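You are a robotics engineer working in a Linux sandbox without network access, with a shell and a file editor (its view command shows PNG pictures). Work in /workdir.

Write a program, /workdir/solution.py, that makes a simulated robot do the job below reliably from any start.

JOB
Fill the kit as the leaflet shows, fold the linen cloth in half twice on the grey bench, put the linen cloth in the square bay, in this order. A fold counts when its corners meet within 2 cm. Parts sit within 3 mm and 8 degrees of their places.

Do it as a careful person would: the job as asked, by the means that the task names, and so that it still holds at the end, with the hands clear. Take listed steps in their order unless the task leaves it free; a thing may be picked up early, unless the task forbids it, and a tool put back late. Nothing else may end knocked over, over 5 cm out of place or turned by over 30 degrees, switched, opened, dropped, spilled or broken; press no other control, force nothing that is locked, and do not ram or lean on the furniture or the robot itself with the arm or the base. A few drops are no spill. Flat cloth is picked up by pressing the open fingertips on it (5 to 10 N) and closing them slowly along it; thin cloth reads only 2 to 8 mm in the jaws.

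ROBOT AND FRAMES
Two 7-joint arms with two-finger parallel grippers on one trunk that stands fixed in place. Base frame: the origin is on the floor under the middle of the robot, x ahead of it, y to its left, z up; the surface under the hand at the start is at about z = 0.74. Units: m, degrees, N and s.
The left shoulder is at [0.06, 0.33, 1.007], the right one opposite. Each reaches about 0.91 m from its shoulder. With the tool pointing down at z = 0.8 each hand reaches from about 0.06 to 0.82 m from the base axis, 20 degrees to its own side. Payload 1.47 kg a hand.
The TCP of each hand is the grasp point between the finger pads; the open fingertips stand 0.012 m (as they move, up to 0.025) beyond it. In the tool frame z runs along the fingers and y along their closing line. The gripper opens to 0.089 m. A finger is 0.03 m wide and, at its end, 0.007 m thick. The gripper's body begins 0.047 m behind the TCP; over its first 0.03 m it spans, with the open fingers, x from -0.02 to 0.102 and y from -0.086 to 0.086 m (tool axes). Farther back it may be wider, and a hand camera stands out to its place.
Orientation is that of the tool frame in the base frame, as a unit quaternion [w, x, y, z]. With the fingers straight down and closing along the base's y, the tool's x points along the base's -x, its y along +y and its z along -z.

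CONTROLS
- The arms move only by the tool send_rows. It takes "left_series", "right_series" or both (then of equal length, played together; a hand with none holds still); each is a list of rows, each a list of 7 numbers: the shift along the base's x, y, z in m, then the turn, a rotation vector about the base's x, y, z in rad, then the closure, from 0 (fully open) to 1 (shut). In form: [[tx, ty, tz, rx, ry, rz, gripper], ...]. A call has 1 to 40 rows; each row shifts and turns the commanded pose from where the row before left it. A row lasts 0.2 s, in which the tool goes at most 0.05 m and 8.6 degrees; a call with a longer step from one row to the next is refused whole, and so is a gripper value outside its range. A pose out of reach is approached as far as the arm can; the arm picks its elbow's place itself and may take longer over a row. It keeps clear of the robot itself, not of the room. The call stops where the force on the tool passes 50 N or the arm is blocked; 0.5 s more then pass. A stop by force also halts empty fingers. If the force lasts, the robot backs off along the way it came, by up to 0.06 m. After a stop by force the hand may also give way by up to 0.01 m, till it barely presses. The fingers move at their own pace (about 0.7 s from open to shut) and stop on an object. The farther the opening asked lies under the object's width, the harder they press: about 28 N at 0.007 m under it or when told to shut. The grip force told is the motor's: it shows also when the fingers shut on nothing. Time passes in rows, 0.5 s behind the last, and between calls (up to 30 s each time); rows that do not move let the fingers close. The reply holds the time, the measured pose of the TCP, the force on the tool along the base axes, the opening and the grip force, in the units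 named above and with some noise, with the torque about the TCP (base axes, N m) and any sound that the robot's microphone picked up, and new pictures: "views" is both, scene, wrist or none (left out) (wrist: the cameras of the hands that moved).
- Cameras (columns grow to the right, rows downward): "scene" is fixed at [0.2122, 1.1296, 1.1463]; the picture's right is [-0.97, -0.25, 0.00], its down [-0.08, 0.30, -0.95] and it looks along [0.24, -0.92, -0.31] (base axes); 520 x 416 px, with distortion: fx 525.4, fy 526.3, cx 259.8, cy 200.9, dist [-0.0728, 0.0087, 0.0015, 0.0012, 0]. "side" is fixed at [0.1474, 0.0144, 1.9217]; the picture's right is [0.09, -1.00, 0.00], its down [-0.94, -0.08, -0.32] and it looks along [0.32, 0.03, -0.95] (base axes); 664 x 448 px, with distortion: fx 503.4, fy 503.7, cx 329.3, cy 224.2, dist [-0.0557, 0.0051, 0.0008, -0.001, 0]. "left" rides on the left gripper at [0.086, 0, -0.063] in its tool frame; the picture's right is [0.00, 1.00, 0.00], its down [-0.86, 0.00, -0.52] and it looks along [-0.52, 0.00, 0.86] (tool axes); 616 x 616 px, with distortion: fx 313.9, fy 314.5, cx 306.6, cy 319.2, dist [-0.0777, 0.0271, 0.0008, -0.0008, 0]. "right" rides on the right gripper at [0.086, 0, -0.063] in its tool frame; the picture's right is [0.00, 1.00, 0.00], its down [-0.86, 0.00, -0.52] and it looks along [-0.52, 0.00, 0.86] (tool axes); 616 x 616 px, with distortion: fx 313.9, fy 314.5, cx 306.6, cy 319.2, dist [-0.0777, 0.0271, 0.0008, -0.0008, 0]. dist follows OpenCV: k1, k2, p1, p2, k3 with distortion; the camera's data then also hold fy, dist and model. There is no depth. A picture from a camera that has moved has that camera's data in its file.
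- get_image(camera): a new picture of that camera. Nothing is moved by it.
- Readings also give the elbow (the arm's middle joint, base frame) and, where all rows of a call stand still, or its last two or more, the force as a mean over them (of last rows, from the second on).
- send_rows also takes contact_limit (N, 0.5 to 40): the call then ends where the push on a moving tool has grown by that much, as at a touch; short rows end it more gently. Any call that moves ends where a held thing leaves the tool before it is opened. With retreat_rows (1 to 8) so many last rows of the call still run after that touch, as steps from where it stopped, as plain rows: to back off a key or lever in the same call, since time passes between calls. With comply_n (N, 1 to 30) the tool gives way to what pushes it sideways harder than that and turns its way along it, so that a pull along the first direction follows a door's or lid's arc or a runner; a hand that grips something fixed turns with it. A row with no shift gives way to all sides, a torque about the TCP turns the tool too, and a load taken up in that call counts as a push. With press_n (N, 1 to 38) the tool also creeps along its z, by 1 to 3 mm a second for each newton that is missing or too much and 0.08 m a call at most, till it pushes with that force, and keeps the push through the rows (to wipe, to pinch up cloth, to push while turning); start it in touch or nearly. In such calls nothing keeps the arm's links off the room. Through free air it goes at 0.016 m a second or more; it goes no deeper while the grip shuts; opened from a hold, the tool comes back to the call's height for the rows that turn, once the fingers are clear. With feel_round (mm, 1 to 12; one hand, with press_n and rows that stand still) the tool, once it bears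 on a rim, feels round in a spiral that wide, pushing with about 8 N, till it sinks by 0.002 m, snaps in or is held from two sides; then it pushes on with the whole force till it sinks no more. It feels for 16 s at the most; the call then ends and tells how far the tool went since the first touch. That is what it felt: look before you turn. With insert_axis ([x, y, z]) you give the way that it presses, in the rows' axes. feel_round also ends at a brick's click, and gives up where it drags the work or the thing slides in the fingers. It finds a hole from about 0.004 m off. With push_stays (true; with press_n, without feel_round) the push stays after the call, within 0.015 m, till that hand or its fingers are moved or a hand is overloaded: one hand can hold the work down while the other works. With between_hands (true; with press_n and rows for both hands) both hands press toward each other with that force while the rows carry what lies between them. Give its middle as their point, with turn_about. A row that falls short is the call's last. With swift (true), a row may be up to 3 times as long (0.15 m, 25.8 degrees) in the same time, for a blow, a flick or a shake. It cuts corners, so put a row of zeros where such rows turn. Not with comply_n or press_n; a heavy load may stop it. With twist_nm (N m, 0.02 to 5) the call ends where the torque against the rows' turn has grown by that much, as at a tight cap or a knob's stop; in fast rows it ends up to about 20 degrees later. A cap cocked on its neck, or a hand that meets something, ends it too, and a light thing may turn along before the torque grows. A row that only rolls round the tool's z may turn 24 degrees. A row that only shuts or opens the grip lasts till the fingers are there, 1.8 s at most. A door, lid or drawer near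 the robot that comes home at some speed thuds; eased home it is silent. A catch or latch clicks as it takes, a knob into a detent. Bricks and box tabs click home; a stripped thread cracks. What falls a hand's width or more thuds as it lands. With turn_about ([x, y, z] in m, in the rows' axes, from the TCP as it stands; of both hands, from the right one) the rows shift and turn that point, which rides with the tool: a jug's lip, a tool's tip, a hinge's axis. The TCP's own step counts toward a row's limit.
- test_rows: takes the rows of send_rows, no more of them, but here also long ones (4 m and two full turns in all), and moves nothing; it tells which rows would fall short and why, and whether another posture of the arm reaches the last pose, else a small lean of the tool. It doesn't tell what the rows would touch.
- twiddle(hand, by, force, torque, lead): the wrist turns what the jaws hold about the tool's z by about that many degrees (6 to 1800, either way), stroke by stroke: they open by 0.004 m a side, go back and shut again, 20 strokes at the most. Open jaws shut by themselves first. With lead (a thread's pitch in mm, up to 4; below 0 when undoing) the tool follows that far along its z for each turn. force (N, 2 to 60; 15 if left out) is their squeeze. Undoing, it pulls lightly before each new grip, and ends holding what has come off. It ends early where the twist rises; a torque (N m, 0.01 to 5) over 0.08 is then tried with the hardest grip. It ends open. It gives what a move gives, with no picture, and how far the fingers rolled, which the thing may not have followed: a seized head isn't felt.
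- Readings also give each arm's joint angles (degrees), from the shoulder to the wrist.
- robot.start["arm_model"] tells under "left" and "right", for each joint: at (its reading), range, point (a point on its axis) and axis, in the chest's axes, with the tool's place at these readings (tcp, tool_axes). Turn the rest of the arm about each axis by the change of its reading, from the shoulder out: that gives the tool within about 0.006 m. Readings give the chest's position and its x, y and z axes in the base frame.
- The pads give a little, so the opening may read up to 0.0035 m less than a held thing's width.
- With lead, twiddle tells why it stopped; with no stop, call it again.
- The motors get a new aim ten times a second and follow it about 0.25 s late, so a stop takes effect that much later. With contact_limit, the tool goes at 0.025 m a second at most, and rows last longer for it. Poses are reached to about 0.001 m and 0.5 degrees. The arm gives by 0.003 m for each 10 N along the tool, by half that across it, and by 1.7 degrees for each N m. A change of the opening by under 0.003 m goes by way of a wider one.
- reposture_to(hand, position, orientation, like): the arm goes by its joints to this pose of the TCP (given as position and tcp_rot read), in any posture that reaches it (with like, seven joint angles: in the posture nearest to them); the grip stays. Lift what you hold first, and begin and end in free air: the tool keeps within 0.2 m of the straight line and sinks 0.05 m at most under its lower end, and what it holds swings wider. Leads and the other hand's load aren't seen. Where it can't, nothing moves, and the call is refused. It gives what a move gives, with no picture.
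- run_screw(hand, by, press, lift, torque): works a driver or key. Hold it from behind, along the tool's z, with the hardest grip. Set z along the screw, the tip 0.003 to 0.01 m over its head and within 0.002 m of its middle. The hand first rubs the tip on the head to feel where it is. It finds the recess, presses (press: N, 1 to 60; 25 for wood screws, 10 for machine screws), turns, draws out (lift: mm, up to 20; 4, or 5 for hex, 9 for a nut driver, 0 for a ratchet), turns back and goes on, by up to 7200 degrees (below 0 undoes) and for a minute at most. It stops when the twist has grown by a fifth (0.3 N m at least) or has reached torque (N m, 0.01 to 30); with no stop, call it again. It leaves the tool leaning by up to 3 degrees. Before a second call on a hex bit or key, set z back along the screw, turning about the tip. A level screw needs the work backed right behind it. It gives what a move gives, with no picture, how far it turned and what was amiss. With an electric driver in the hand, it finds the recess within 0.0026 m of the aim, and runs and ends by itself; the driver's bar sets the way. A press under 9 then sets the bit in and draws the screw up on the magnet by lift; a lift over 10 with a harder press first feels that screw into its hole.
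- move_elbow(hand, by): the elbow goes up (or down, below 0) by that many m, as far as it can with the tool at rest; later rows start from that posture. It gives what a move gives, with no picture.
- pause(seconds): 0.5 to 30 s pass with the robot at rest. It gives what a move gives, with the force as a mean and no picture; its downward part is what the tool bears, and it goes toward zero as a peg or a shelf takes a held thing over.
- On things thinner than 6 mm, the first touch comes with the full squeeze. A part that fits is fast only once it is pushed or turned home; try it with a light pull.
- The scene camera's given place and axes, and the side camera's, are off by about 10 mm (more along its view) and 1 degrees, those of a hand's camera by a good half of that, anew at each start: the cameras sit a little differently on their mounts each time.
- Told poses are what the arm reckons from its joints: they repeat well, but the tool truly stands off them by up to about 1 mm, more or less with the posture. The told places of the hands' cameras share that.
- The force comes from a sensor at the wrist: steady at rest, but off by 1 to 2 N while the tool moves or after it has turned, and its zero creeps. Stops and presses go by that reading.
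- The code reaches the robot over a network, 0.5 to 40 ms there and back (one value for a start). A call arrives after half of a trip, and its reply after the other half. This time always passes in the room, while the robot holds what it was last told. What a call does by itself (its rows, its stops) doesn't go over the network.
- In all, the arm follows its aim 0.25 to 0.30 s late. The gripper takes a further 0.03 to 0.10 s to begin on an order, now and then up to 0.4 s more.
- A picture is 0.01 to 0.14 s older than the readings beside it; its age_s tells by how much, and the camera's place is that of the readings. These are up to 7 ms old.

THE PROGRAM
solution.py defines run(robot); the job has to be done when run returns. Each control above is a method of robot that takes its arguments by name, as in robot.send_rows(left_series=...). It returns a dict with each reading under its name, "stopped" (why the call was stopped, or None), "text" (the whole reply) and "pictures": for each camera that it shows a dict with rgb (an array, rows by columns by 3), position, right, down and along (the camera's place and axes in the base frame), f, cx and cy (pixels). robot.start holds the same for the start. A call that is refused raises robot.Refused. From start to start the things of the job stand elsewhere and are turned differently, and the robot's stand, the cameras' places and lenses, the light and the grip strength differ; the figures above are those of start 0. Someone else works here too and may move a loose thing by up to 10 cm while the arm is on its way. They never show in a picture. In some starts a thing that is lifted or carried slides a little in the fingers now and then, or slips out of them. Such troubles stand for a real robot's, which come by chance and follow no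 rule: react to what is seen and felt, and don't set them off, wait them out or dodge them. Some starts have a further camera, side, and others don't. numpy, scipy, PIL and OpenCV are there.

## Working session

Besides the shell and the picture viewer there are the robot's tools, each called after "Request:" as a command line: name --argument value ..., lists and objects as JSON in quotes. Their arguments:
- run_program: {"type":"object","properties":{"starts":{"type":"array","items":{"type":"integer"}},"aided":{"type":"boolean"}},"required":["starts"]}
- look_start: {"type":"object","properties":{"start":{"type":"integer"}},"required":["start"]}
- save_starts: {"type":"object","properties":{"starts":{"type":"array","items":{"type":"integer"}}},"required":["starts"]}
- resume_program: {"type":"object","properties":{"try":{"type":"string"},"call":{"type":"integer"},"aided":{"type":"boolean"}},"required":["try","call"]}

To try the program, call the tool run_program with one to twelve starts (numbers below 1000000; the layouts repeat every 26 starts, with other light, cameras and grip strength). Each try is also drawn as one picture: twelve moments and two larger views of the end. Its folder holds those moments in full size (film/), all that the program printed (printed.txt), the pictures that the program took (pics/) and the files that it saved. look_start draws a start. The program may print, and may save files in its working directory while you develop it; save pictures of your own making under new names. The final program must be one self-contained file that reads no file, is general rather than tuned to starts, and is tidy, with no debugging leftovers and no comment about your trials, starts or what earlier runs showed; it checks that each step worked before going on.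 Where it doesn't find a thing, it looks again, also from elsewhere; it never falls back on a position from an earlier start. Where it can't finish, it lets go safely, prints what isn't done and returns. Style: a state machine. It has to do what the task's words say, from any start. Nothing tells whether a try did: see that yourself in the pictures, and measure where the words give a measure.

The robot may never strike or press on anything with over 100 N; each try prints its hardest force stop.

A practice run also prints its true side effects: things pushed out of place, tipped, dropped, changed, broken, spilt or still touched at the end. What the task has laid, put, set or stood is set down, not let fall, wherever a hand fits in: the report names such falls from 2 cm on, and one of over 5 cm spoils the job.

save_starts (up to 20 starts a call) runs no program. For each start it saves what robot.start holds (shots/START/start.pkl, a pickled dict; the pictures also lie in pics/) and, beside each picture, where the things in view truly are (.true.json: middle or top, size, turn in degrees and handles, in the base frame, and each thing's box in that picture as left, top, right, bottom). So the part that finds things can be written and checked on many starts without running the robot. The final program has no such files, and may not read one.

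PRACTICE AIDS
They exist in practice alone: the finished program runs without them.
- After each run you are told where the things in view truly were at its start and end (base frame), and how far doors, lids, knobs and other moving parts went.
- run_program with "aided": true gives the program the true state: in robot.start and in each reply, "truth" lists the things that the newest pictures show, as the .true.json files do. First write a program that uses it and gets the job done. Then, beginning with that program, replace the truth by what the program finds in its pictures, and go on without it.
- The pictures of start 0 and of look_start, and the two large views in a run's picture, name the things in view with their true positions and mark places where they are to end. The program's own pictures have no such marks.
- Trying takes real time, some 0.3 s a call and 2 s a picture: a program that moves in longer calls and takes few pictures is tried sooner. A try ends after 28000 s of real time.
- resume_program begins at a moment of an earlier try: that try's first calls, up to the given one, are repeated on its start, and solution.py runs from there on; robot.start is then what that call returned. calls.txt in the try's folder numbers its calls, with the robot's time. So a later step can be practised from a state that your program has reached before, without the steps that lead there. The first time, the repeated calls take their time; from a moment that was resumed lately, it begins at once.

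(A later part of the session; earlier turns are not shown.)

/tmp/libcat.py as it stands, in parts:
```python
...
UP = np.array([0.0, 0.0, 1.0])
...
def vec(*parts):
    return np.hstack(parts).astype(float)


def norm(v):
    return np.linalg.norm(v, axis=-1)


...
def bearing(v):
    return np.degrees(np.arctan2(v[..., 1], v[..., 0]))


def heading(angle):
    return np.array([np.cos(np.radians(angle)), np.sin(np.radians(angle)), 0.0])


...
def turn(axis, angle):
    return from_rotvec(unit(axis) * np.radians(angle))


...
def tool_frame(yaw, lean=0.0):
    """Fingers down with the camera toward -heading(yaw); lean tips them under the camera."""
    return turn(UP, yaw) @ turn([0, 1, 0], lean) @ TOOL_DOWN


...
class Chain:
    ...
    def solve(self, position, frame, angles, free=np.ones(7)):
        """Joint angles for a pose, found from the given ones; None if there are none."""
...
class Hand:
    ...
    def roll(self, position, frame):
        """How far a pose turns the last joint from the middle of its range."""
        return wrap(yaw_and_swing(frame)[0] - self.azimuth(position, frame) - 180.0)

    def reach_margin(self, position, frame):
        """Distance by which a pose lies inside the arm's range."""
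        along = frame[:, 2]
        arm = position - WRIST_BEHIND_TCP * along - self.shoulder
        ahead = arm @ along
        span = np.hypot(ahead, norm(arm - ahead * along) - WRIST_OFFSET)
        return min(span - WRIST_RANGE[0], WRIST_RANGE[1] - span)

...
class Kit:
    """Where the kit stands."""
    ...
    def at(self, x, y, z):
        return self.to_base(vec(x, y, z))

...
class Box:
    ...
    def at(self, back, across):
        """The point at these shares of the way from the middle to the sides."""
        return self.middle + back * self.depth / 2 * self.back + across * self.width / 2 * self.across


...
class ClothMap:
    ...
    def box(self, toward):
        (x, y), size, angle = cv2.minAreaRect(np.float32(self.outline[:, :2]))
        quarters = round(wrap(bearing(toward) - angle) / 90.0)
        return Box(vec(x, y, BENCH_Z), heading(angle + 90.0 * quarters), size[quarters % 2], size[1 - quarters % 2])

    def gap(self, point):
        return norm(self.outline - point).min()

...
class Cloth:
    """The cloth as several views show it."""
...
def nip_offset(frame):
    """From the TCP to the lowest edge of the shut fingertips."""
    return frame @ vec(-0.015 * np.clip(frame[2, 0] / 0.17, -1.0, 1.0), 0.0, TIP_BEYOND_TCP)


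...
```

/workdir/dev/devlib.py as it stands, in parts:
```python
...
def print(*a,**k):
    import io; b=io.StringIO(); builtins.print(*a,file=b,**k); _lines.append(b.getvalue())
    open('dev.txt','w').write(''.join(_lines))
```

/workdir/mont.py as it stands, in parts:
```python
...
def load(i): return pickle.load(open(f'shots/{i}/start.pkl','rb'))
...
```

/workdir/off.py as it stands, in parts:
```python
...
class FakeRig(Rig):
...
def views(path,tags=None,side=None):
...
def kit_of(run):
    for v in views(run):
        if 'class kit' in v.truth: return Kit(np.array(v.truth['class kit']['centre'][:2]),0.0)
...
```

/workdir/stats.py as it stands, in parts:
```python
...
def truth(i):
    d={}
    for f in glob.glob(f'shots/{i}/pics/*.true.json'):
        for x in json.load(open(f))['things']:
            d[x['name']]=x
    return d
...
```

View /workdir/v/a.png

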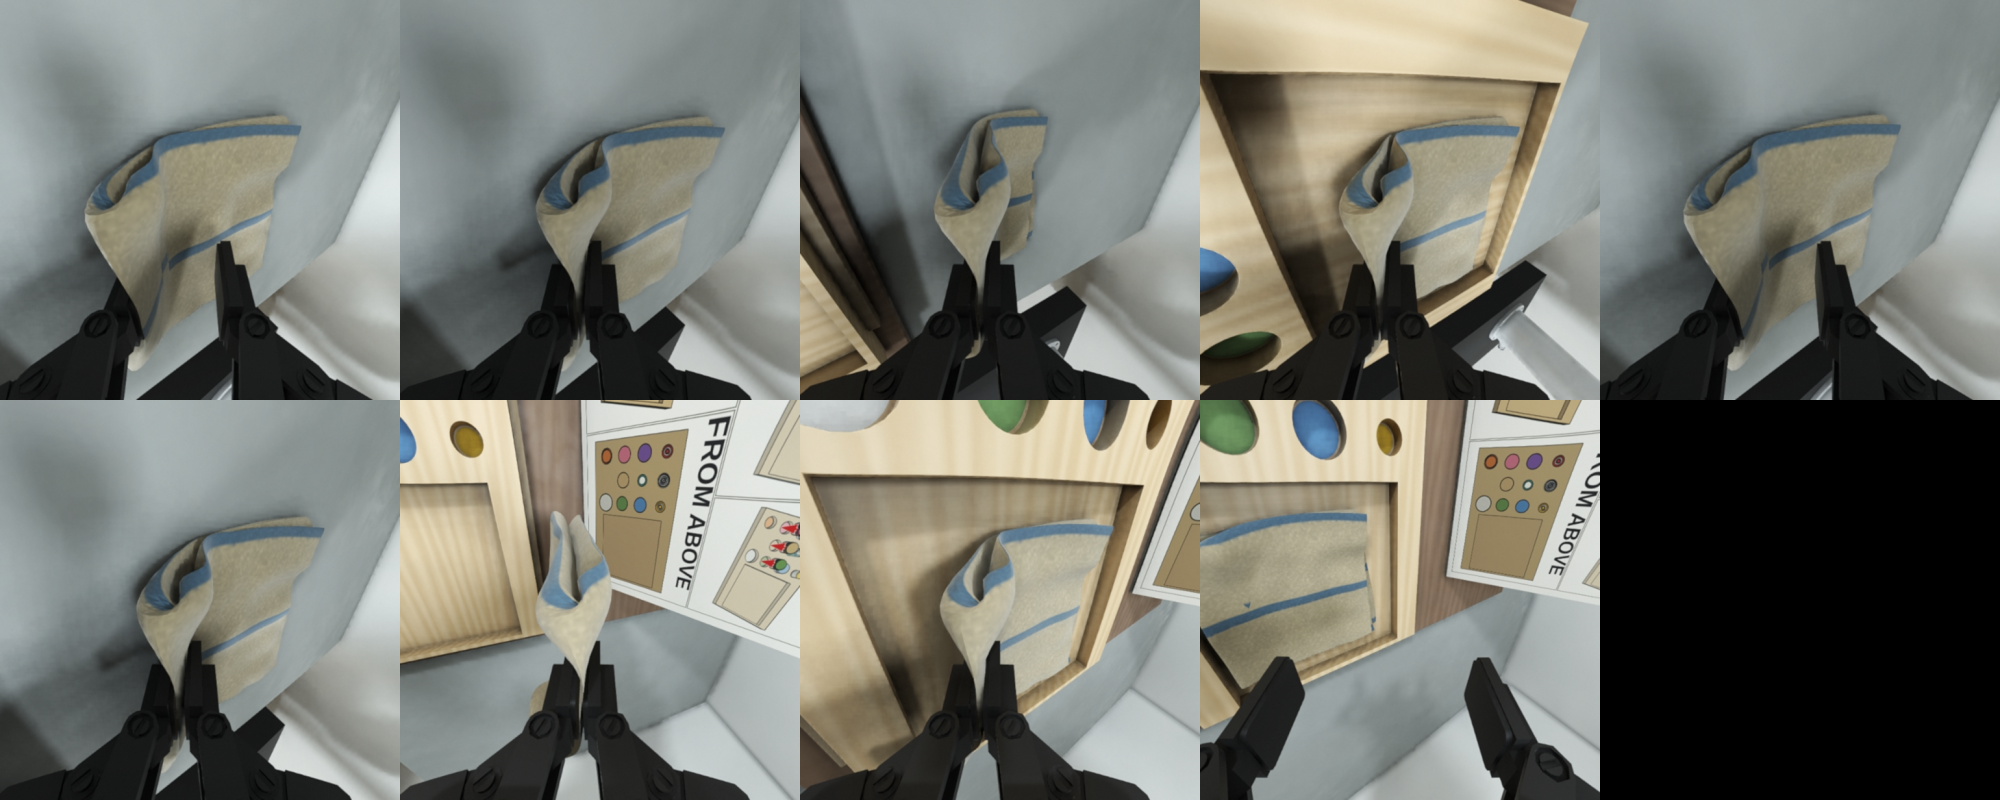

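```bash
cd /workdir && cat > /tmp/t.py <<'F'
from off import *
import json
S=pickle.load(open('shots/0/start.pkl','rb')); rig=FakeRig(S); R=rig.right
for s in range(26):
    T={}
    for f in glob.glob(f'shots/{s}/pics/*.true.json'):
        d=json.load(open(f)); d=d if isinstance(d,list) else d.get('things',d)
        for t in d: T[t['name']]=t
    K=np.array(T['class kit']['centre']); kit=Kit(K[:2],0.0)
    def m(p,back,t):
        f=turn(np.cross(back,UP),t)@tool_frame(bearing(back)+90); return R.reach_margin(p-nip_offset(f),f)
    c=np.array(T['linen cloth']['centre']) if 'linen cloth' in T else K
    print(s,K[:2],T['class kit']['yaw'],'A %.3f'%m(kit.at(0,-0.052,0.772),heading(-90),25),'B %.3f %.3f'%(m(kit.at(0.135,-0.083,0.9),heading(0),25),m(kit.at(-0.04,-0.083,0.77),heading(0),35)),(c-K)[:2].round(2))
def quad(m,box):
    lines=[]
    for out,half,side,span in ((box.back,box.depth,box.across,box.width),(box.across,box.width,box.back,box.depth),(-box.back,box.depth,box.across,box.width),(-box.across,box.width,box.back,box.depth)):
        u,v=((m.outline-box.middle)@np.array([side,out]).T).T
        k=(abs(u)<0.36*span)&(v>half/2-0.04)
        r=least_squares(lambda p:(p[0]+p[1]*u[k]-v[k])*1000,[half/2,0],loss='soft_l1').x
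        lines.append((out-r[1]*side,r[0]))
    return np.array([box.middle+vec(np.linalg.solve([a[0][:2],b[0][:2]],[a[1],b[1]]),0) for a,b in zip(lines,lines[1:]+lines[:1])])
for run,tag in [('032_start0','laid'),('032_start1','laid'),('032_start2','laid'),('032_start5','laid'),('050_start0','laid'),('050_start0','laid2')]:
    V=views(run,[tag]); kit=kit_of('032_'+run[4:]); cl=Cloth(V,kit); C=np.array(V[-1].truth['linen cloth']['own_corners'])
    Q=quad(cl.map,cl.map.box(heading(0))); Q=Q[[norm(Q-c).argmin() for c in C]]
    sk=lambda C:(norm(C[0]-C[2])-norm(C[1]-C[3]))/2**.5*1000
    print(run,tag,'%.1f true %.1f'%(sk(Q),sk(C)),(norm(Q-C)*1000).round(),'gap',[round(cl.map.gap(q)*1000) for q in Q],'sides',(norm(Q-np.roll(Q,1,0))*1000).round())
F
./py /tmp/t.py
```

```text
0 [0.512 0.077] -90.0 A 0.059 B 0.126 0.179 [ 0.06 -0.4 ]
1 [0.462 0.127] -90.0 A 0.053 B 0.135 0.191 [ 0.01 -0.37]
2 [0.362 0.077] -90.0 A 0.151 B 0.237 0.102 [ 0.07 -0.37]
3 [ 0.412 -0.023] -90.0 A 0.200 B 0.216 0.040 [ 0.01 -0.36]
4 [0.512 0.077] -90.0 A 0.059 B 0.126 0.179 [ 0.12 -0.36]
5 [0.462 0.177] -90.0 A 0.013 B 0.101 0.234 [ 0.01 -0.4 ]
6 [0.512 0.027] -90.0 A 0.095 B 0.152 0.143 [ 0.05 -0.28]
7 [0.512 0.127] -90.0 A 0.022 B 0.097 0.218 [ 0.05 -0.39]
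8 [0.462 0.027] -90.0 A 0.130 B 0.193 0.109 [-0.   -0.34]
9 [0.562 0.027] -90.0 A 0.058 B 0.109 0.180 [ 0.02 -0.42]
10 [0.462 0.077] -90.0 A 0.092 B 0.165 0.149 [ 0.03 -0.43]
11 [0.512 0.077] -90.0 A 0.059 B 0.126 0.179 [ 0.01 -0.38]
12 [0.462 0.127] -90.0 A 0.053 B 0.135 0.191 [ 0.05 -0.4 ]
13 [0.512 0.177] -90.0 A -0.017 B 0.066 0.216 [-0.02 -0.39]
14 [0.462 0.077] -90.0 A 0.092 B 0.165 0.149 [ 0.03 -0.31]
15 [0.412 0.077] -90.0 A 0.123 B 0.203 0.123 [ 0.08 -0.4 ]
16 [ 0.512 -0.023] -90.0 A 0.128 B 0.174 0.111 [ 0.07 -0.36]
17 [0.562 0.127] -90.0 A -0.011 B 0.058 0.225 [-0.02 -0.36]
18 [0.462 0.027] -90.0 A 0.130 B 0.193 0.109 [ 0.1  -0.38]
19 [0.462 0.127] -90.0 A 0.053 B 0.135 0.191 [-0.   -0.33]
20 [0.562 0.077] -90.0 A 0.024 B 0.085 0.213 [-0.02 -0.34]
21 [0.462 0.077] -90.0 A 0.092 B 0.165 0.149 [ 0.06 -0.32]
22 [ 0.512 -0.073] -90.0 A 0.159 B 0.193 0.083 [ 0.02 -0.33]
23 [0.362 0.077] -90.0 A 0.151 B 0.237 0.102 [ 0.03 -0.36]
24 [0.512 0.027] -90.0 A 0.095 B 0.152 0.143 [ 0.06 -0.36]
25 [0.512 0.077] -90.0 A 0.059 B 0.126 0.179 [ 0.06 -0.38]
032_start0 laid 9.6 true 25.9 [ 2.  7.  1. 34.] gap [4, 9, 2, 13] sides [272. 276. 271. 262.]
032_start1 laid 7.7 true 8.7 [12.  7.  2. 16.] gap [6, 7, 3, 1] sides [266. 261. 275. 258.]
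032_start2 laid 21.0 true 19.6 [ 4.  7.  5. 10.] gap [9, 6, 1, 3] sides [272. 273. 265. 259.]
032_start5 laid 11.7 true 16.7 [ 9.  7.  6. 17.] gap [8, 7, 0, 4] sides [277. 277. 268. 260.]
050_start0 laid 9.1 true 25.9 [ 3.  7.  2. 34.] gap [4, 9, 2, 12] sides [273. 276. 271. 261.]
050_start0 laid2 -30.7 true -5.6 [ 8.  2.  6. 38.] gap [1, 2, 1, 18] sides [265. 258. 260. 267.]
```

```bash
cd /workdir; wc -l src/*.py dev/*.py; cat src/a_base.py src/b_motion.py
```

```text
    87 src/a_base.py
   268 src/b_motion.py
   107 src/c_camera.py
   231 src/d_kit.py
   241 src/e_parts.py
   173 src/f_plan.py
   181 src/g_filler.py
   169 src/h_cloth.py
   242 src/i_folder.py
   124 src/z_job.py
     2 dev/arm.py
    57 dev/cl0.py
    17 dev/cl1.py
    38 dev/devlib.py
    26 dev/e1.py
    14 dev/e10.py
    27 dev/e2.py
    16 dev/e3.py
    30 dev/e4.py
    15 dev/e5.py
    15 dev/e6.py
    28 dev/e7.py
    22 dev/e8.py
    18 dev/e9.py
    16 dev/f1.py
    19 dev/f2.py
    45 dev/g0.py
    10 dev/g1.py
     7 dev/g2.py
    12 dev/g3.py
    17 dev/g4.py
    12 dev/g5.py
     8 dev/g6.py
    15 dev/g7.py
    14 dev/g8.py
    10 dev/g9.py
    23 dev/h0.py
   135 dev/i0.py
    14 dev/i1.py
     4 dev/i2.py
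    16 dev/j0.py
    11 dev/j1.py
    40 dev/j2.py
    43 dev/k1.py
    39 dev/k2.py
    93 dev/k3.py
    26 dev/kin.py
    49 dev/lib0.py
    23 dev/n1.py
    35 dev/s1.py
    20 dev/s2.py
    24 dev/t_col.py
    35 dev/t_parts.py
    26 dev/t_plan.py
  2989 total
"""Fill the class kit, fold the linen cloth twice and lay it in the square bay.

The job runs as a state machine (class Job, at the end).  Everything is found
with the two hand cameras, which are first calibrated on the kit's pockets.
Lengths are in metres and angles in degrees unless a name says otherwise.
"""
import itertools
from collections import Counter
from dataclasses import dataclass, replace
from enum import Enum, auto
from functools import cached_property, lru_cache

import cv2
import numpy as np
from scipy import ndimage
from scipy.optimize import least_squares
from scipy.spatial.transform import Rotation


class Trouble(Exception):
    """A step did not work; the state machine decides what follows."""


# --------------------------------------------------------------------------
# Geometry
# --------------------------------------------------------------------------

UP = np.array([0.0, 0.0, 1.0])
TOOL_DOWN = np.diag([-1.0, 1.0, -1.0])


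def vec(*parts):
    return np.hstack(parts).astype(float)


def norm(v):
    return np.linalg.norm(v, axis=-1)


def unit(v):
    v = np.asarray(v, float)
    return v / np.maximum(norm(v), 1e-12)[..., None]


def wrap(angle):
    return (angle + 180.0) % 360.0 - 180.0


def bearing(v):
    return np.degrees(np.arctan2(v[..., 1], v[..., 0]))


def heading(angle):
    return np.array([np.cos(np.radians(angle)), np.sin(np.radians(angle)), 0.0])


def angle_between(a, b):
    return np.degrees(np.arccos(np.clip(unit(a) @ unit(b), -1.0, 1.0)))


def turn(axis, angle):
    return from_rotvec(unit(axis) * np.radians(angle))


def from_rotvec(v):
    return cv2.Rodrigues(np.asarray(v, float))[0]


def to_rotvec(matrix):
    return Rotation.from_matrix(matrix).as_rotvec()


def swing(a, b):
    """Rotation vector of the least turn that takes direction a to direction b."""
    return unit(np.cross(a, b)) * np.radians(angle_between(a, b))


def tool_frame(yaw, lean=0.0):
    """Fingers down with the camera toward -heading(yaw); lean tips them under the camera."""
    return turn(UP, yaw) @ turn([0, 1, 0], lean) @ TOOL_DOWN


def yaw_and_swing(frame):
    tip = swing(-UP, frame[:, 2])
    return bearing(-(from_rotvec(-tip) @ frame)[:, 0]), tip


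# --------------------------------------------------------------------------
# Arms
# --------------------------------------------------------------------------

FULL_OPENING = 0.0887
TIP_BEYOND_TCP = 0.025
WRIST_BEHIND_TCP = 0.247
WRIST_OFFSET = 0.076
WRIST_RANGE = (0.165, 0.640)
ROW_SHIFT = 0.04
ROW_TURN = 8.0
ROWS_PER_CALL = 40


def closure_for(opening):
    return float(np.clip(1.0 - opening / FULL_OPENING, 0.0, 1.0))


def tip_beyond(opening):
    """The fingers swing: the wider they stand, the less they reach beyond the TCP."""
    return TIP_BEYOND_TCP - 9.3 * (opening / 2 - 0.007) ** 2


def gripper_boxes(opening):
    """The gripper as boxes in the tool frame, each as its low and its high corner."""
    half, tip = opening / 2, tip_beyond(opening)
    finger = [((-0.0155, half, tip - 0.010), (0.0155, half + 0.0075, tip)),
              ((-0.0160, half, tip - 0.050), (0.0160, half + 0.0135, tip - 0.010)),
              ((-0.0160, half, tip - 0.058), (0.0160, half + 0.0300, tip - 0.044)),
              ((-0.0160, half, tip - 0.100), (0.0160, half + 0.0500, tip - 0.056))]
    mirrored = [((low[0], -high[1], low[2]), (high[0], -low[1], high[2])) for low, high in finger]
    body = [((-0.024, -0.052, -0.080), (0.024, 0.052, -0.046)),
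            ((-0.057, -0.052, -0.250), (0.060, 0.052, -0.078)),
            ((0.060, -0.026, -0.120), (0.106, 0.026, -0.060))]
    return np.array(finger + mirrored + body)


def gripper_points(position, frame, opening):
    boxes = gripper_boxes(opening)
    shares = np.array(list(itertools.product((0, 0.25, 0.5, 0.75, 1), (0, 0.5, 1), (0, 0.5, 1))))
    return position + (boxes[:, :1] + shares * (boxes[:, 1:] - boxes[:, :1])).reshape(-1, 3) @ frame.T


class Chain:
    """An arm's joints, from the model that the robot tells at the start."""

    def __init__(self, model, chest):
        self.rest = vec(model["at"])
        self.points = np.array(model["point"]) + vec(chest)
        self.axes = unit(model["axis"])
        self.limits = np.array(model["range"]).T
        self.tcp, self.frame = vec(model["tcp"]) + vec(chest), np.array(model["tool_axes"]).T

    def pose(self, angles):
        """Place and frame of the tool, and point and axis of each joint."""
        frame, shift, points, axes = np.eye(3), np.zeros(3), [], []
        for point, axis, angle in zip(self.points, self.axes, angles - self.rest):
            points.append(frame @ point + shift)
            axes.append(frame @ axis)
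            frame = frame @ turn(axis, angle)
            shift = points[-1] - frame @ point
        return frame @ self.tcp + shift, frame @ self.frame, np.array(points), np.array(axes)

    def solve(self, position, frame, angles, free=np.ones(7)):
        """Joint angles for a pose, found from the given ones; None if there are none."""
        for _ in range(60):
            at, turned, points, axes = self.pose(angles)
            error = vec(position - at, 0.3 * to_rotvec(frame @ turned.T))
            if norm(error) < 1e-3:
                return angles
            jacobian = np.vstack([np.cross(axes, at - points).T, 0.3 * axes.T]) * free
            step = jacobian.T @ np.linalg.solve(jacobian @ jacobian.T + 1e-4 * np.eye(6), error)
            angles = np.clip(angles + np.degrees(step) * min(1.0, 0.3 / (abs(step).max() + 1e-9)), *self.limits)
        return None

    def elbow(self, angles):
        return self.pose(angles)[2][2]


@dataclass
class Way:
    """A waypoint; what is left out stays as it is."""
    position: np.ndarray = None
    frame: np.ndarray = None
    closure: float = None
    step: float = ROW_SHIFT
    rows: int = 1


class Hand:
    """One arm with its gripper and camera; keeps track of the commanded pose."""

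    def __init__(self, rig, side):
        self.rig, self.side = rig, side
        model = rig.state["arm_model"][side]
        self.chain = Chain(model, rig.state["chest position"])
        self.shoulder = self.chain.points[0]
        self.mirror = np.sign(self.chain.axes[0, 2])
        self.closure = closure_for(self.opening)
        self.mount_error, self.colour_cast = np.zeros(6), np.zeros(2)
        self.resync()

    def reading(self, name):
        return np.array(self.rig.state[f"{self.side}_{name}"], float)

    @property
    def opening(self):
        return float(self.reading("opening"))

    @property
    def force(self):
        return self.reading("contact_force")

    def measured(self):
        w, x, y, z = self.reading("tcp_rot")
        return self.reading("position"), Rotation.from_quat([x, y, z, w]).as_matrix()

    def resync(self):
        self.position, self.frame = self.measured()

    def azimuth(self, position, frame):
        return bearing(position - WRIST_BEHIND_TCP * frame[:, 2] - self.shoulder)

    def roll(self, position, frame):
        """How far a pose turns the last joint from the middle of its range."""
        return wrap(yaw_and_swing(frame)[0] - self.azimuth(position, frame) - 180.0)

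    def reach_margin(self, position, frame):
        """Distance by which a pose lies inside the arm's range."""
        along = frame[:, 2]
        arm = position - WRIST_BEHIND_TCP * along - self.shoulder
        ahead = arm @ along
        span = np.hypot(ahead, norm(arm - ahead * along) - WRIST_OFFSET)
        return min(span - WRIST_RANGE[0], WRIST_RANGE[1] - span)

    def can_take(self, position, frame, margin=0.0):
        return self.reach_margin(position, frame) > margin and abs(self.roll(position, frame)) < 160.0

    def within_reach(self, way, margin=0.02):
        """The waypoint, drawn in or out as far as the arm's range asks."""
        outward = heading(bearing(way.position - self.shoulder))
        for shift in sorted(np.arange(-0.3, 0.2, 0.01), key=abs):
            if self.reach_margin(way.position + shift * outward, way.frame) > margin:
                return replace(way, position=way.position + shift * outward)
        raise Trouble("a pose was out of reach")

    def legs(self, ways):
        """Start and end of each leg, with yaws unwound so that the last joint stays in range."""
        yaw, tip = yaw_and_swing(self.frame)
        middle = self.azimuth(self.position, self.frame) - 180.0
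        guess = middle - self.mirror * self.reading("joint angles")[6]
        here = vec(self.position, guess + wrap(yaw - guess), tip, self.closure)
        frame, legs = self.frame, []
        for way in ways:
            there = here.copy()
            if way.position is not None:
                there[:3] = way.position
            if way.frame is not None:
                frame = way.frame
                yaw, there[4:7] = yaw_and_swing(frame)
                middle += wrap(self.azimuth(there[:3], frame) - 180.0 - middle)
                there[3] = middle + wrap(yaw - middle)
            if way.closure is not None:
                there[7] = way.closure
            turned = abs(there[3] - here[3]) + np.degrees(norm(there[4:7] - here[4:7]))
            count = max(way.rows, norm(there[:3] - here[:3]) / way.step, turned / ROW_TURN)
            legs.append((here, there, int(np.ceil(count - 1e-6))))
            here = there
        return legs

    def rows(self, legs):
        """Rows for send_rows, each with the commanded pose it leads to."""
        position, frame, rows = self.position, self.frame, []
        for here, there, count in legs:
            for share in np.arange(1, count + 1) / count:
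                at = here + (there - here) * share
                new_frame = from_rotvec(at[4:7]) @ tool_frame(at[3])
                row = vec(at[:3] - position, to_rotvec(new_frame @ frame.T), np.clip(at[7], 0.0, 1.0))
                position, frame = at[:3], new_frame
                rows.append((row.tolist(), position, frame))
        return rows

    def move(self, *ways, **options):
        return self.rig.play({self: self.rows(self.legs(ways))}, **options)

    def easy_posture(self, position, frame):
        """Joint angles for a pose, with the elbow high and not outside the shoulder."""
        def awkwardness(angles):
            elbow = self.chain.elbow(angles) - self.shoulder
            return 4.0 * max(0.0, -self.mirror * elbow[1]) + abs(angles[2]) / 1000.0

        azimuth, roll = self.azimuth(position, frame), self.roll(position, frame)
        postures = []
        for twist in (0.0, -20.0, 20.0, -40.0, 40.0):
            guess = vec(self.mirror * azimuth - twist, 0, twist, 90, 0, 80, -self.mirror * roll)
            postures.append(self.chain.solve(position, frame, guess, free=vec(1, 1, 0, 1, 1, 1, 1)))
        return min((angles for angles in postures if angles is not None), key=awkwardness, default=None)

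    def travel(self, way):
        """A long move through free air that ends in an easy posture."""
        angles = self.easy_posture(way.position, way.frame)
        if angles is None:
            raise Trouble("a pose was out of reach")
        x, y, z, w = Rotation.from_matrix(way.frame).as_quat()
        try:
            reply = self.rig.note(self.rig.robot.reposture_to(
                hand=self.side, position=way.position.tolist(), orientation=[w, x, y, z], like=angles.tolist()))
        except self.rig.robot.Refused as refusal:
            raise Trouble(f"move refused: {refusal}") from None
        self.resync()
        if reply["stopped"]:
            raise Trouble(reply["stopped"])

    def feasible(self, *ways):
        rows = [row for row, _, _ in self.rows(self.legs(ways))][:ROWS_PER_CALL]
        reply = self.rig.robot.test_rows(**{f"{self.side}_series": rows})
        return "would fall short" not in reply["text"]

    def look(self):
        self.rig.wait(0.5)
        reply = self.rig.note(self.rig.robot.get_image(camera=self.side))
        return View(reply["pictures"][self.side], self)


class Rig:
    """The robot with its latest readings."""

    def __init__(self, robot):
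        self.robot = robot
        self.state = dict(robot.start)
        self.left, self.right = Hand(self, "left"), Hand(self, "right")

    def note(self, reply):
        self.state.update(reply)
        return reply

    def wait(self, seconds):
        self.note(self.robot.pause(seconds=seconds))

    def together(self, ways, **options):
        """Move the hands so that each passes its waypoints at the same moments as the other."""
        legs = {hand: hand.legs(own) for hand, own in ways.items()}
        counts = np.max([[leg[2] for leg in own] for own in legs.values()], 0)
        return self.play({hand: hand.rows([(*leg[:2], count) for leg, count in zip(own, counts)])
                          for hand, own in legs.items()}, **options)

    def play(self, plans, **options):
        """Send the rows.  True where a touch that was asked for ended the move."""
        for first in range(0, len(next(iter(plans.values()))), ROWS_PER_CALL):
            part = {hand: rows[first:first + ROWS_PER_CALL] for hand, rows in plans.items()}
            series = {f"{hand.side}_series": [row[0] for row in rows] for hand, rows in part.items()}
            try:
                reply = self.note(self.robot.send_rows(views="none", **series, **options))
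            except self.robot.Refused as refusal:
                raise Trouble(f"move refused: {refusal}") from None
            short = "out of reach" in reply["text"]
            for hand, rows in part.items():
                row, hand.position, hand.frame = rows[-1]
                hand.closure = row[6]
                if reply["stopped"] or short or "press_n" in options:
                    hand.resync()
            if reply["stopped"] and ("as much as was asked" in reply["stopped"] or "feel_round" in options):
                return True
            if reply["stopped"] or short:
                raise Trouble(reply["stopped"] or "a pose was out of reach")
        return False
```

```bash
cd /workdir; cat src/c_camera.py src/h_cloth.py
```

```text
# --------------------------------------------------------------------------
# Cameras
# --------------------------------------------------------------------------

CAMERA_PLACE = np.array([0.086, 0.0, -0.063])
CAMERA_SLANT = 31.0


def viewpoint(target, distance, yaw, slant=0.0, raised=0.0):
    """Waypoint from which the hand camera sees target slant degrees off the vertical, and raised over its axis."""
    frame = tool_frame(yaw, CAMERA_SLANT - slant - raised)
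    sight = turn(UP, yaw) @ turn([0, 1, 0], -slant) @ -UP
    return Way(target - distance * sight - frame @ CAMERA_PLACE, frame)


class View:
    """A picture from a hand camera, placed with that hand's calibration."""

    def __init__(self, picture, hand):
        self.rgb = np.ascontiguousarray(picture["rgb"][:, :, :3])
        self.hand = hand
        self.tool_position, self.tool_frame = hand.measured()
        self.opening = hand.opening
        self.told_place = vec(picture["position"])
        axes = np.array([picture["right"], picture["down"], picture["along"]], float).T
        self.told_axes = Rotation.from_matrix(axes).as_matrix()
        self.focal = vec(picture["f"], picture.get("fy", picture["f"]))
        self.centre = vec(picture["cx"], picture["cy"])
        self.distortion = vec(picture.get("dist", np.zeros(5)))
        self.calibrate(hand.mount_error)

    def calibrate(self, error):
        self.place = self.told_place + self.told_axes @ error[:3]
        self.axes = self.told_axes @ from_rotvec(error[3:6])

    def project(self, points):
        local = (np.asarray(points) - self.place) @ self.axes
        depth = np.maximum(local[..., 2], 1e-3)
        x, y = np.clip(local[..., 0] / depth, -3, 3), np.clip(local[..., 1] / depth, -3, 3)
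        k1, k2, p1, p2, k3 = self.distortion
        square = np.minimum(x * x + y * y, 2.5)
        radial = 1 + square * (k1 + square * (k2 + square * k3))
        bent = np.stack([x * radial + 2 * p1 * x * y + p2 * (square + 2 * x * x),
                         y * radial + p1 * (square + 2 * y * y) + 2 * p2 * x * y], -1)
        return bent * self.focal + self.centre

    def rays(self, pixels):
        pixels = np.asarray(pixels, float)
        matrix = np.array([[self.focal[0], 0, self.centre[0]], [0, self.focal[1], self.centre[1]], [0, 0, 1]])
        flat = cv2.undistortPoints(pixels.reshape(-1, 1, 2), matrix, self.distortion).reshape(-1, 2)
        local = np.column_stack([flat, np.ones(len(flat))])
        return unit(local @ self.axes.T).reshape(*pixels.shape[:-1], 3)

    def on_level(self, pixels, z):
        rays = self.rays(pixels)
        return self.place + rays * ((z - self.place[2]) / np.minimum(rays[..., 2], -1e-3))[..., None]

    @cached_property
    def clear(self):
        """1 where the picture shows the room, 0 on its border and on the hand's own gripper."""
        mask = np.zeros(self.rgb.shape[:2], np.float32)
        mask[4:-4, 4:-4] = 1.0
        for box in gripper_boxes(self.opening)[:-2]:
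            corners = np.array(list(itertools.product(*(box + [[-0.001], [0.001]]).T)))
            corners[:, 2] = np.maximum(corners[:, 2], -0.07)
            pixels = self.project(self.tool_position + corners @ self.tool_frame.T)
            cv2.fillConvexPoly(mask, cv2.convexHull(pixels.astype(np.int32)), 0.0)
        return mask

    @cached_property
    def smooth(self):
        return blur(self.rgb.astype(np.float32), 0.7)

    @cached_property
    def tones(self):
        """The picture in tones(), less the colour cast and its general brightness."""
        picture = tones(self.smooth)
        level = np.percentile(picture[::4, ::4, 0][self.clear[::4, ::4] > 0], 65)
        return picture - np.float32([level, *self.hand.colour_cast])

    def sample(self, image, points):
        return sample(image, self.project(points))


def tones(rgb):
    """Brightness and two colour axes, in which a colour cast is a mere offset."""
    red, green, blue = np.moveaxis(np.log(np.asarray(rgb, np.float32) + 12.0), -1, 0)
    return np.stack([(red + green + blue) / 3.0, 2.0 * (red - green), 2.0 * (blue - green)], -1)


def ramp(values, zero_at, one_at):
    return np.clip((values - zero_at) / (one_at - zero_at), 0.0, 1.0)


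def blur(image, sigma):
    return cv2.GaussianBlur(image, (0, 0), sigma)


def sample(image, pixels):
    """Bilinear values at (column, row) places; zero outside the image."""
    flat = np.asarray(pixels, np.float32).reshape(-1, 2)
    padded = np.zeros((-(-len(flat) // 1024), 1024, 2), np.float32)
    padded.reshape(-1, 2)[:len(flat)] = flat
    values = cv2.remap(image, padded, None, cv2.INTER_LINEAR)
    return values.reshape(-1, *image.shape[2:])[:len(flat)].reshape(np.shape(pixels)[:-1] + image.shape[2:])


# --------------------------------------------------------------------------
# Seeing the cloth
# --------------------------------------------------------------------------

CLOTH_SIDE = 0.27
CELL = 0.001
MAP_ORIGIN = np.array([BENCH_FRONT + 0.002, BENCH_END + 0.01])
TAN_HUE = (0.19, -0.335)
BLUE_HUE = (-0.34, 0.30)


@dataclass
class Corner:
    """A corner of the cloth's outline, with the directions of its two edges."""
    tip: np.ndarray
    edges: np.ndarray  # the bluer one first
    blue: np.ndarray  # for each edge, how much of it is lined by a stripe
    score: float

    @property
    def inward(self):
        return unit(self.edges.sum(0))

    @property
    def striped(self):
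        return self.blue[0] > 0.6 and self.blue[1] < 0.5


@dataclass
class Box:
    """The smallest rectangle around the cloth's outline."""
    middle: np.ndarray
    back: np.ndarray  # toward the edge that trailed when the cloth was laid
    depth: float
    width: float

    @property
    def across(self):
        return np.cross(self.back, UP)

    def at(self, back, across):
        """The point at these shares of the way from the middle to the sides."""
        return self.middle + back * self.depth / 2 * self.back + across * self.width / 2 * self.across


def disc(radius):
    return cv2.getStructuringElement(cv2.MORPH_ELLIPSE, (2 * radius + 1,) * 2)


def bench_hue(hues):
    """The least tan of the frequent hues."""
    if len(hues) < 100:
        raise Trouble("the bench does not show")
    tries = hues[::len(hues) // 50]
    counts = np.sum(norm(hues - tries[:, None]) < 0.08, 1)
    frequent = tries[counts > 0.3 * counts.max()]
    best = frequent[np.argmin(frequent @ TAN_HUE)]
    return np.median(hues[norm(hues - best) < 0.15], 0)


class ClothMap:
    """The bench right of the kit from above: where it shows, where there is cloth, and where its stripes."""

    def __init__(self, kit, shown, cloth, blue):
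        self.kit, self.shown, self.cloth, self.blue = kit, shown, cloth, blue
        mask = cv2.morphologyEx(np.uint8(cloth > 0.5), cv2.MORPH_OPEN, disc(1))
        contours = cv2.findContours(mask, cv2.RETR_EXTERNAL, cv2.CHAIN_APPROX_NONE)[0]
        contour = max(contours, key=cv2.contourArea, default=np.zeros((1, 1, 2), np.int32))
        self.mask = cv2.drawContours(np.zeros_like(mask), [contour], 0, 1, -1)
        self.area = self.mask.sum() * CELL ** 2
        if self.area < 0.004:
            raise Trouble("the cloth does not show")
        self.outline = self.to_base(contour[:, 0])
        self.middle = self.to_base(np.argwhere(self.mask).mean(0)[::-1])

    @classmethod
    def of_view(cls, view, kit):
        ground = kit.to_base(level_grid(np.arange(MAP_ORIGIN[0], 0.40, CELL), np.arange(MAP_ORIGIN[1], -0.10, CELL), 0.0))
        ground[..., 2] = kit.surface(ground) + 0.001
        shown = (view.sample(view.clear, ground) > 0.99) & (kit.surface(ground, 0.003) <= BOARD_Z)
        hue = view.sample(view.tones, ground)[..., 1:]
        hue = hue - bench_hue(hue[shown & (ground[..., 2] < BOARD_Z)][::20])
        redder_than_tan = hue @ unit((-TAN_HUE[1], TAN_HUE[0]))
        tan = ramp(hue @ unit(TAN_HUE) / norm(TAN_HUE), 0.25, 0.75)
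        tan *= ramp(redder_than_tan, np.where(kit.surface(ground, 0.012) > BENCH_Z, 0.16, 0.5), 0.08)
        blue = ramp(hue @ unit(BLUE_HUE) / norm(BLUE_HUE), 0.2, 0.6)
        return cls(kit, shown, cv2.morphologyEx(np.maximum(tan, blue), cv2.MORPH_CLOSE, disc(2)) * shown, blue * shown)

    @classmethod
    def agreed(cls, maps):
        """What several maps have in common."""
        looks = np.sum([each.shown for each in maps], 0)
        cloth = np.min([np.where(each.shown, each.cloth, looks > 0) for each in maps], 0)
        return cls(maps[0].kit, looks > 0, cloth, np.sum([each.blue for each in maps], 0) / np.maximum(looks, 1))

    def to_base(self, pixels):
        places = MAP_ORIGIN + CELL * np.asarray(pixels, float)[..., ::-1]
        return self.kit.to_base(np.concatenate([places, np.full_like(places[..., :1], BENCH_Z)], -1))

    def at(self, image, points):
        return sample(np.float32(image), ((self.kit.from_base(points)[..., :2] - MAP_ORIGIN) / CELL)[..., ::-1])

    def box(self, toward):
        (x, y), size, angle = cv2.minAreaRect(np.float32(self.outline[:, :2]))
        quarters = round(wrap(bearing(toward) - angle) / 90.0)
        return Box(vec(x, y, BENCH_Z), heading(angle + 90.0 * quarters), size[quarters % 2], size[1 - quarters % 2])

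    def gap(self, point):
        return norm(self.outline - point).min()

    @cached_property
    def corners(self):
        """The corners of the outline that are about right-angled, the most clear-cut first."""
        path = ndimage.gaussian_filter1d(self.outline, 1.0, 0, mode="wrap")
        lengths = np.cumsum(norm(path - np.roll(path, 1, 0)))
        reach, found = np.arange(0.004, 0.0221, 0.001), []
        for here in np.arange(0.0, lengths[-1], 0.0015):
            arms = np.stack([np.interp(here + np.outer((-1, 1), reach), lengths, axis, period=lengths[-1])
                             for axis in path.T], -1)
            middles, edges = arms.mean(1), unit(np.einsum("ijk,j->ik", arms, reach - reach.mean()))
            angle = angle_between(*edges)
            if not 45.0 < angle < 120.0:
                continue
            along = np.linalg.solve(np.column_stack([edges[0, :2], -edges[1, :2]]), (middles[1] - middles[0])[:2])
            tip = middles[0] + along[0] * edges[0]
            inward = unit(edges.sum(0))
            if self.at(self.mask, tip + 0.012 * inward) < 0.5 or self.at(self.shown, tip + 0.01 * circle(8)).min() < 0.5:
                continue
            crooked = np.sqrt(np.mean(norm(np.cross(arms - middles[:, None], edges[:, None])) ** 2))
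            flaws = vec((angle - 85.0) / 30.0, crooked / 0.001, norm(self.outline - tip).min() / 0.004)
            sideways = unit(inward - (edges @ inward)[:, None] * edges)
            blue = self.at(self.blue, tip + edges[:, None] * (reach + 0.004)[:, None] + 0.0035 * sideways[:, None]).mean(1)
            order = np.argsort(-blue)
            found.append(Corner(tip, edges[order], blue[order], float(np.exp(-0.5 * flaws @ flaws))))
        corners = []
        for corner in sorted(found, key=lambda corner: -corner.score):
            if all(norm(corner.tip - other.tip) > 0.015 for other in corners):
                corners.append(corner)
        return corners


class Cloth:
    """The cloth as several views show it."""

    def __init__(self, views, kit):
        self.views, self.maps = views, [ClothMap.of_view(view, kit) for view in views]
        self.map = ClothMap.agreed(self.maps)

    @cached_property
    def corners(self):
        """Corners that the views agree on, each at its height over the bench, the most clear-cut first."""
        heights, found = np.arange(0.0, 0.04, 0.001), []
        sightings = [(corner, view, corner.tip + np.outer(heights / (view.place[2] - BENCH_Z), view.place - corner.tip))
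                     for view, each in zip(self.views, self.maps) for corner in each.corners]
        for corner, _, ray in sightings:
            support = np.array([other.score * np.exp(-0.5 * (norm(other_ray - ray) / 0.004) ** 2)
                                * (other.inward @ corner.inward > 0.7) for other, _, other_ray in sightings])
            level = np.argmax(support.sum(0) - heights)
            weights = support[:, level] / support[:, level].sum()
            tip, blue = (weights @ np.array(values) for values in zip(*((s[2][level], s[0].blue) for s in sightings)))
            score = support[:, level].sum() / len(self.views) * np.exp(-heights[level] / 0.04)
            found.append((score + 0.1 * corner.score, Corner(tip, corner.edges, blue, score)))
        corners = []
        for _, corner in sorted(found, key=lambda entry: -entry[0]):
            if all(norm((corner.tip - other.tip)[:2]) > 0.02 for other in corners):
                corners.append(corner)
        return corners
```

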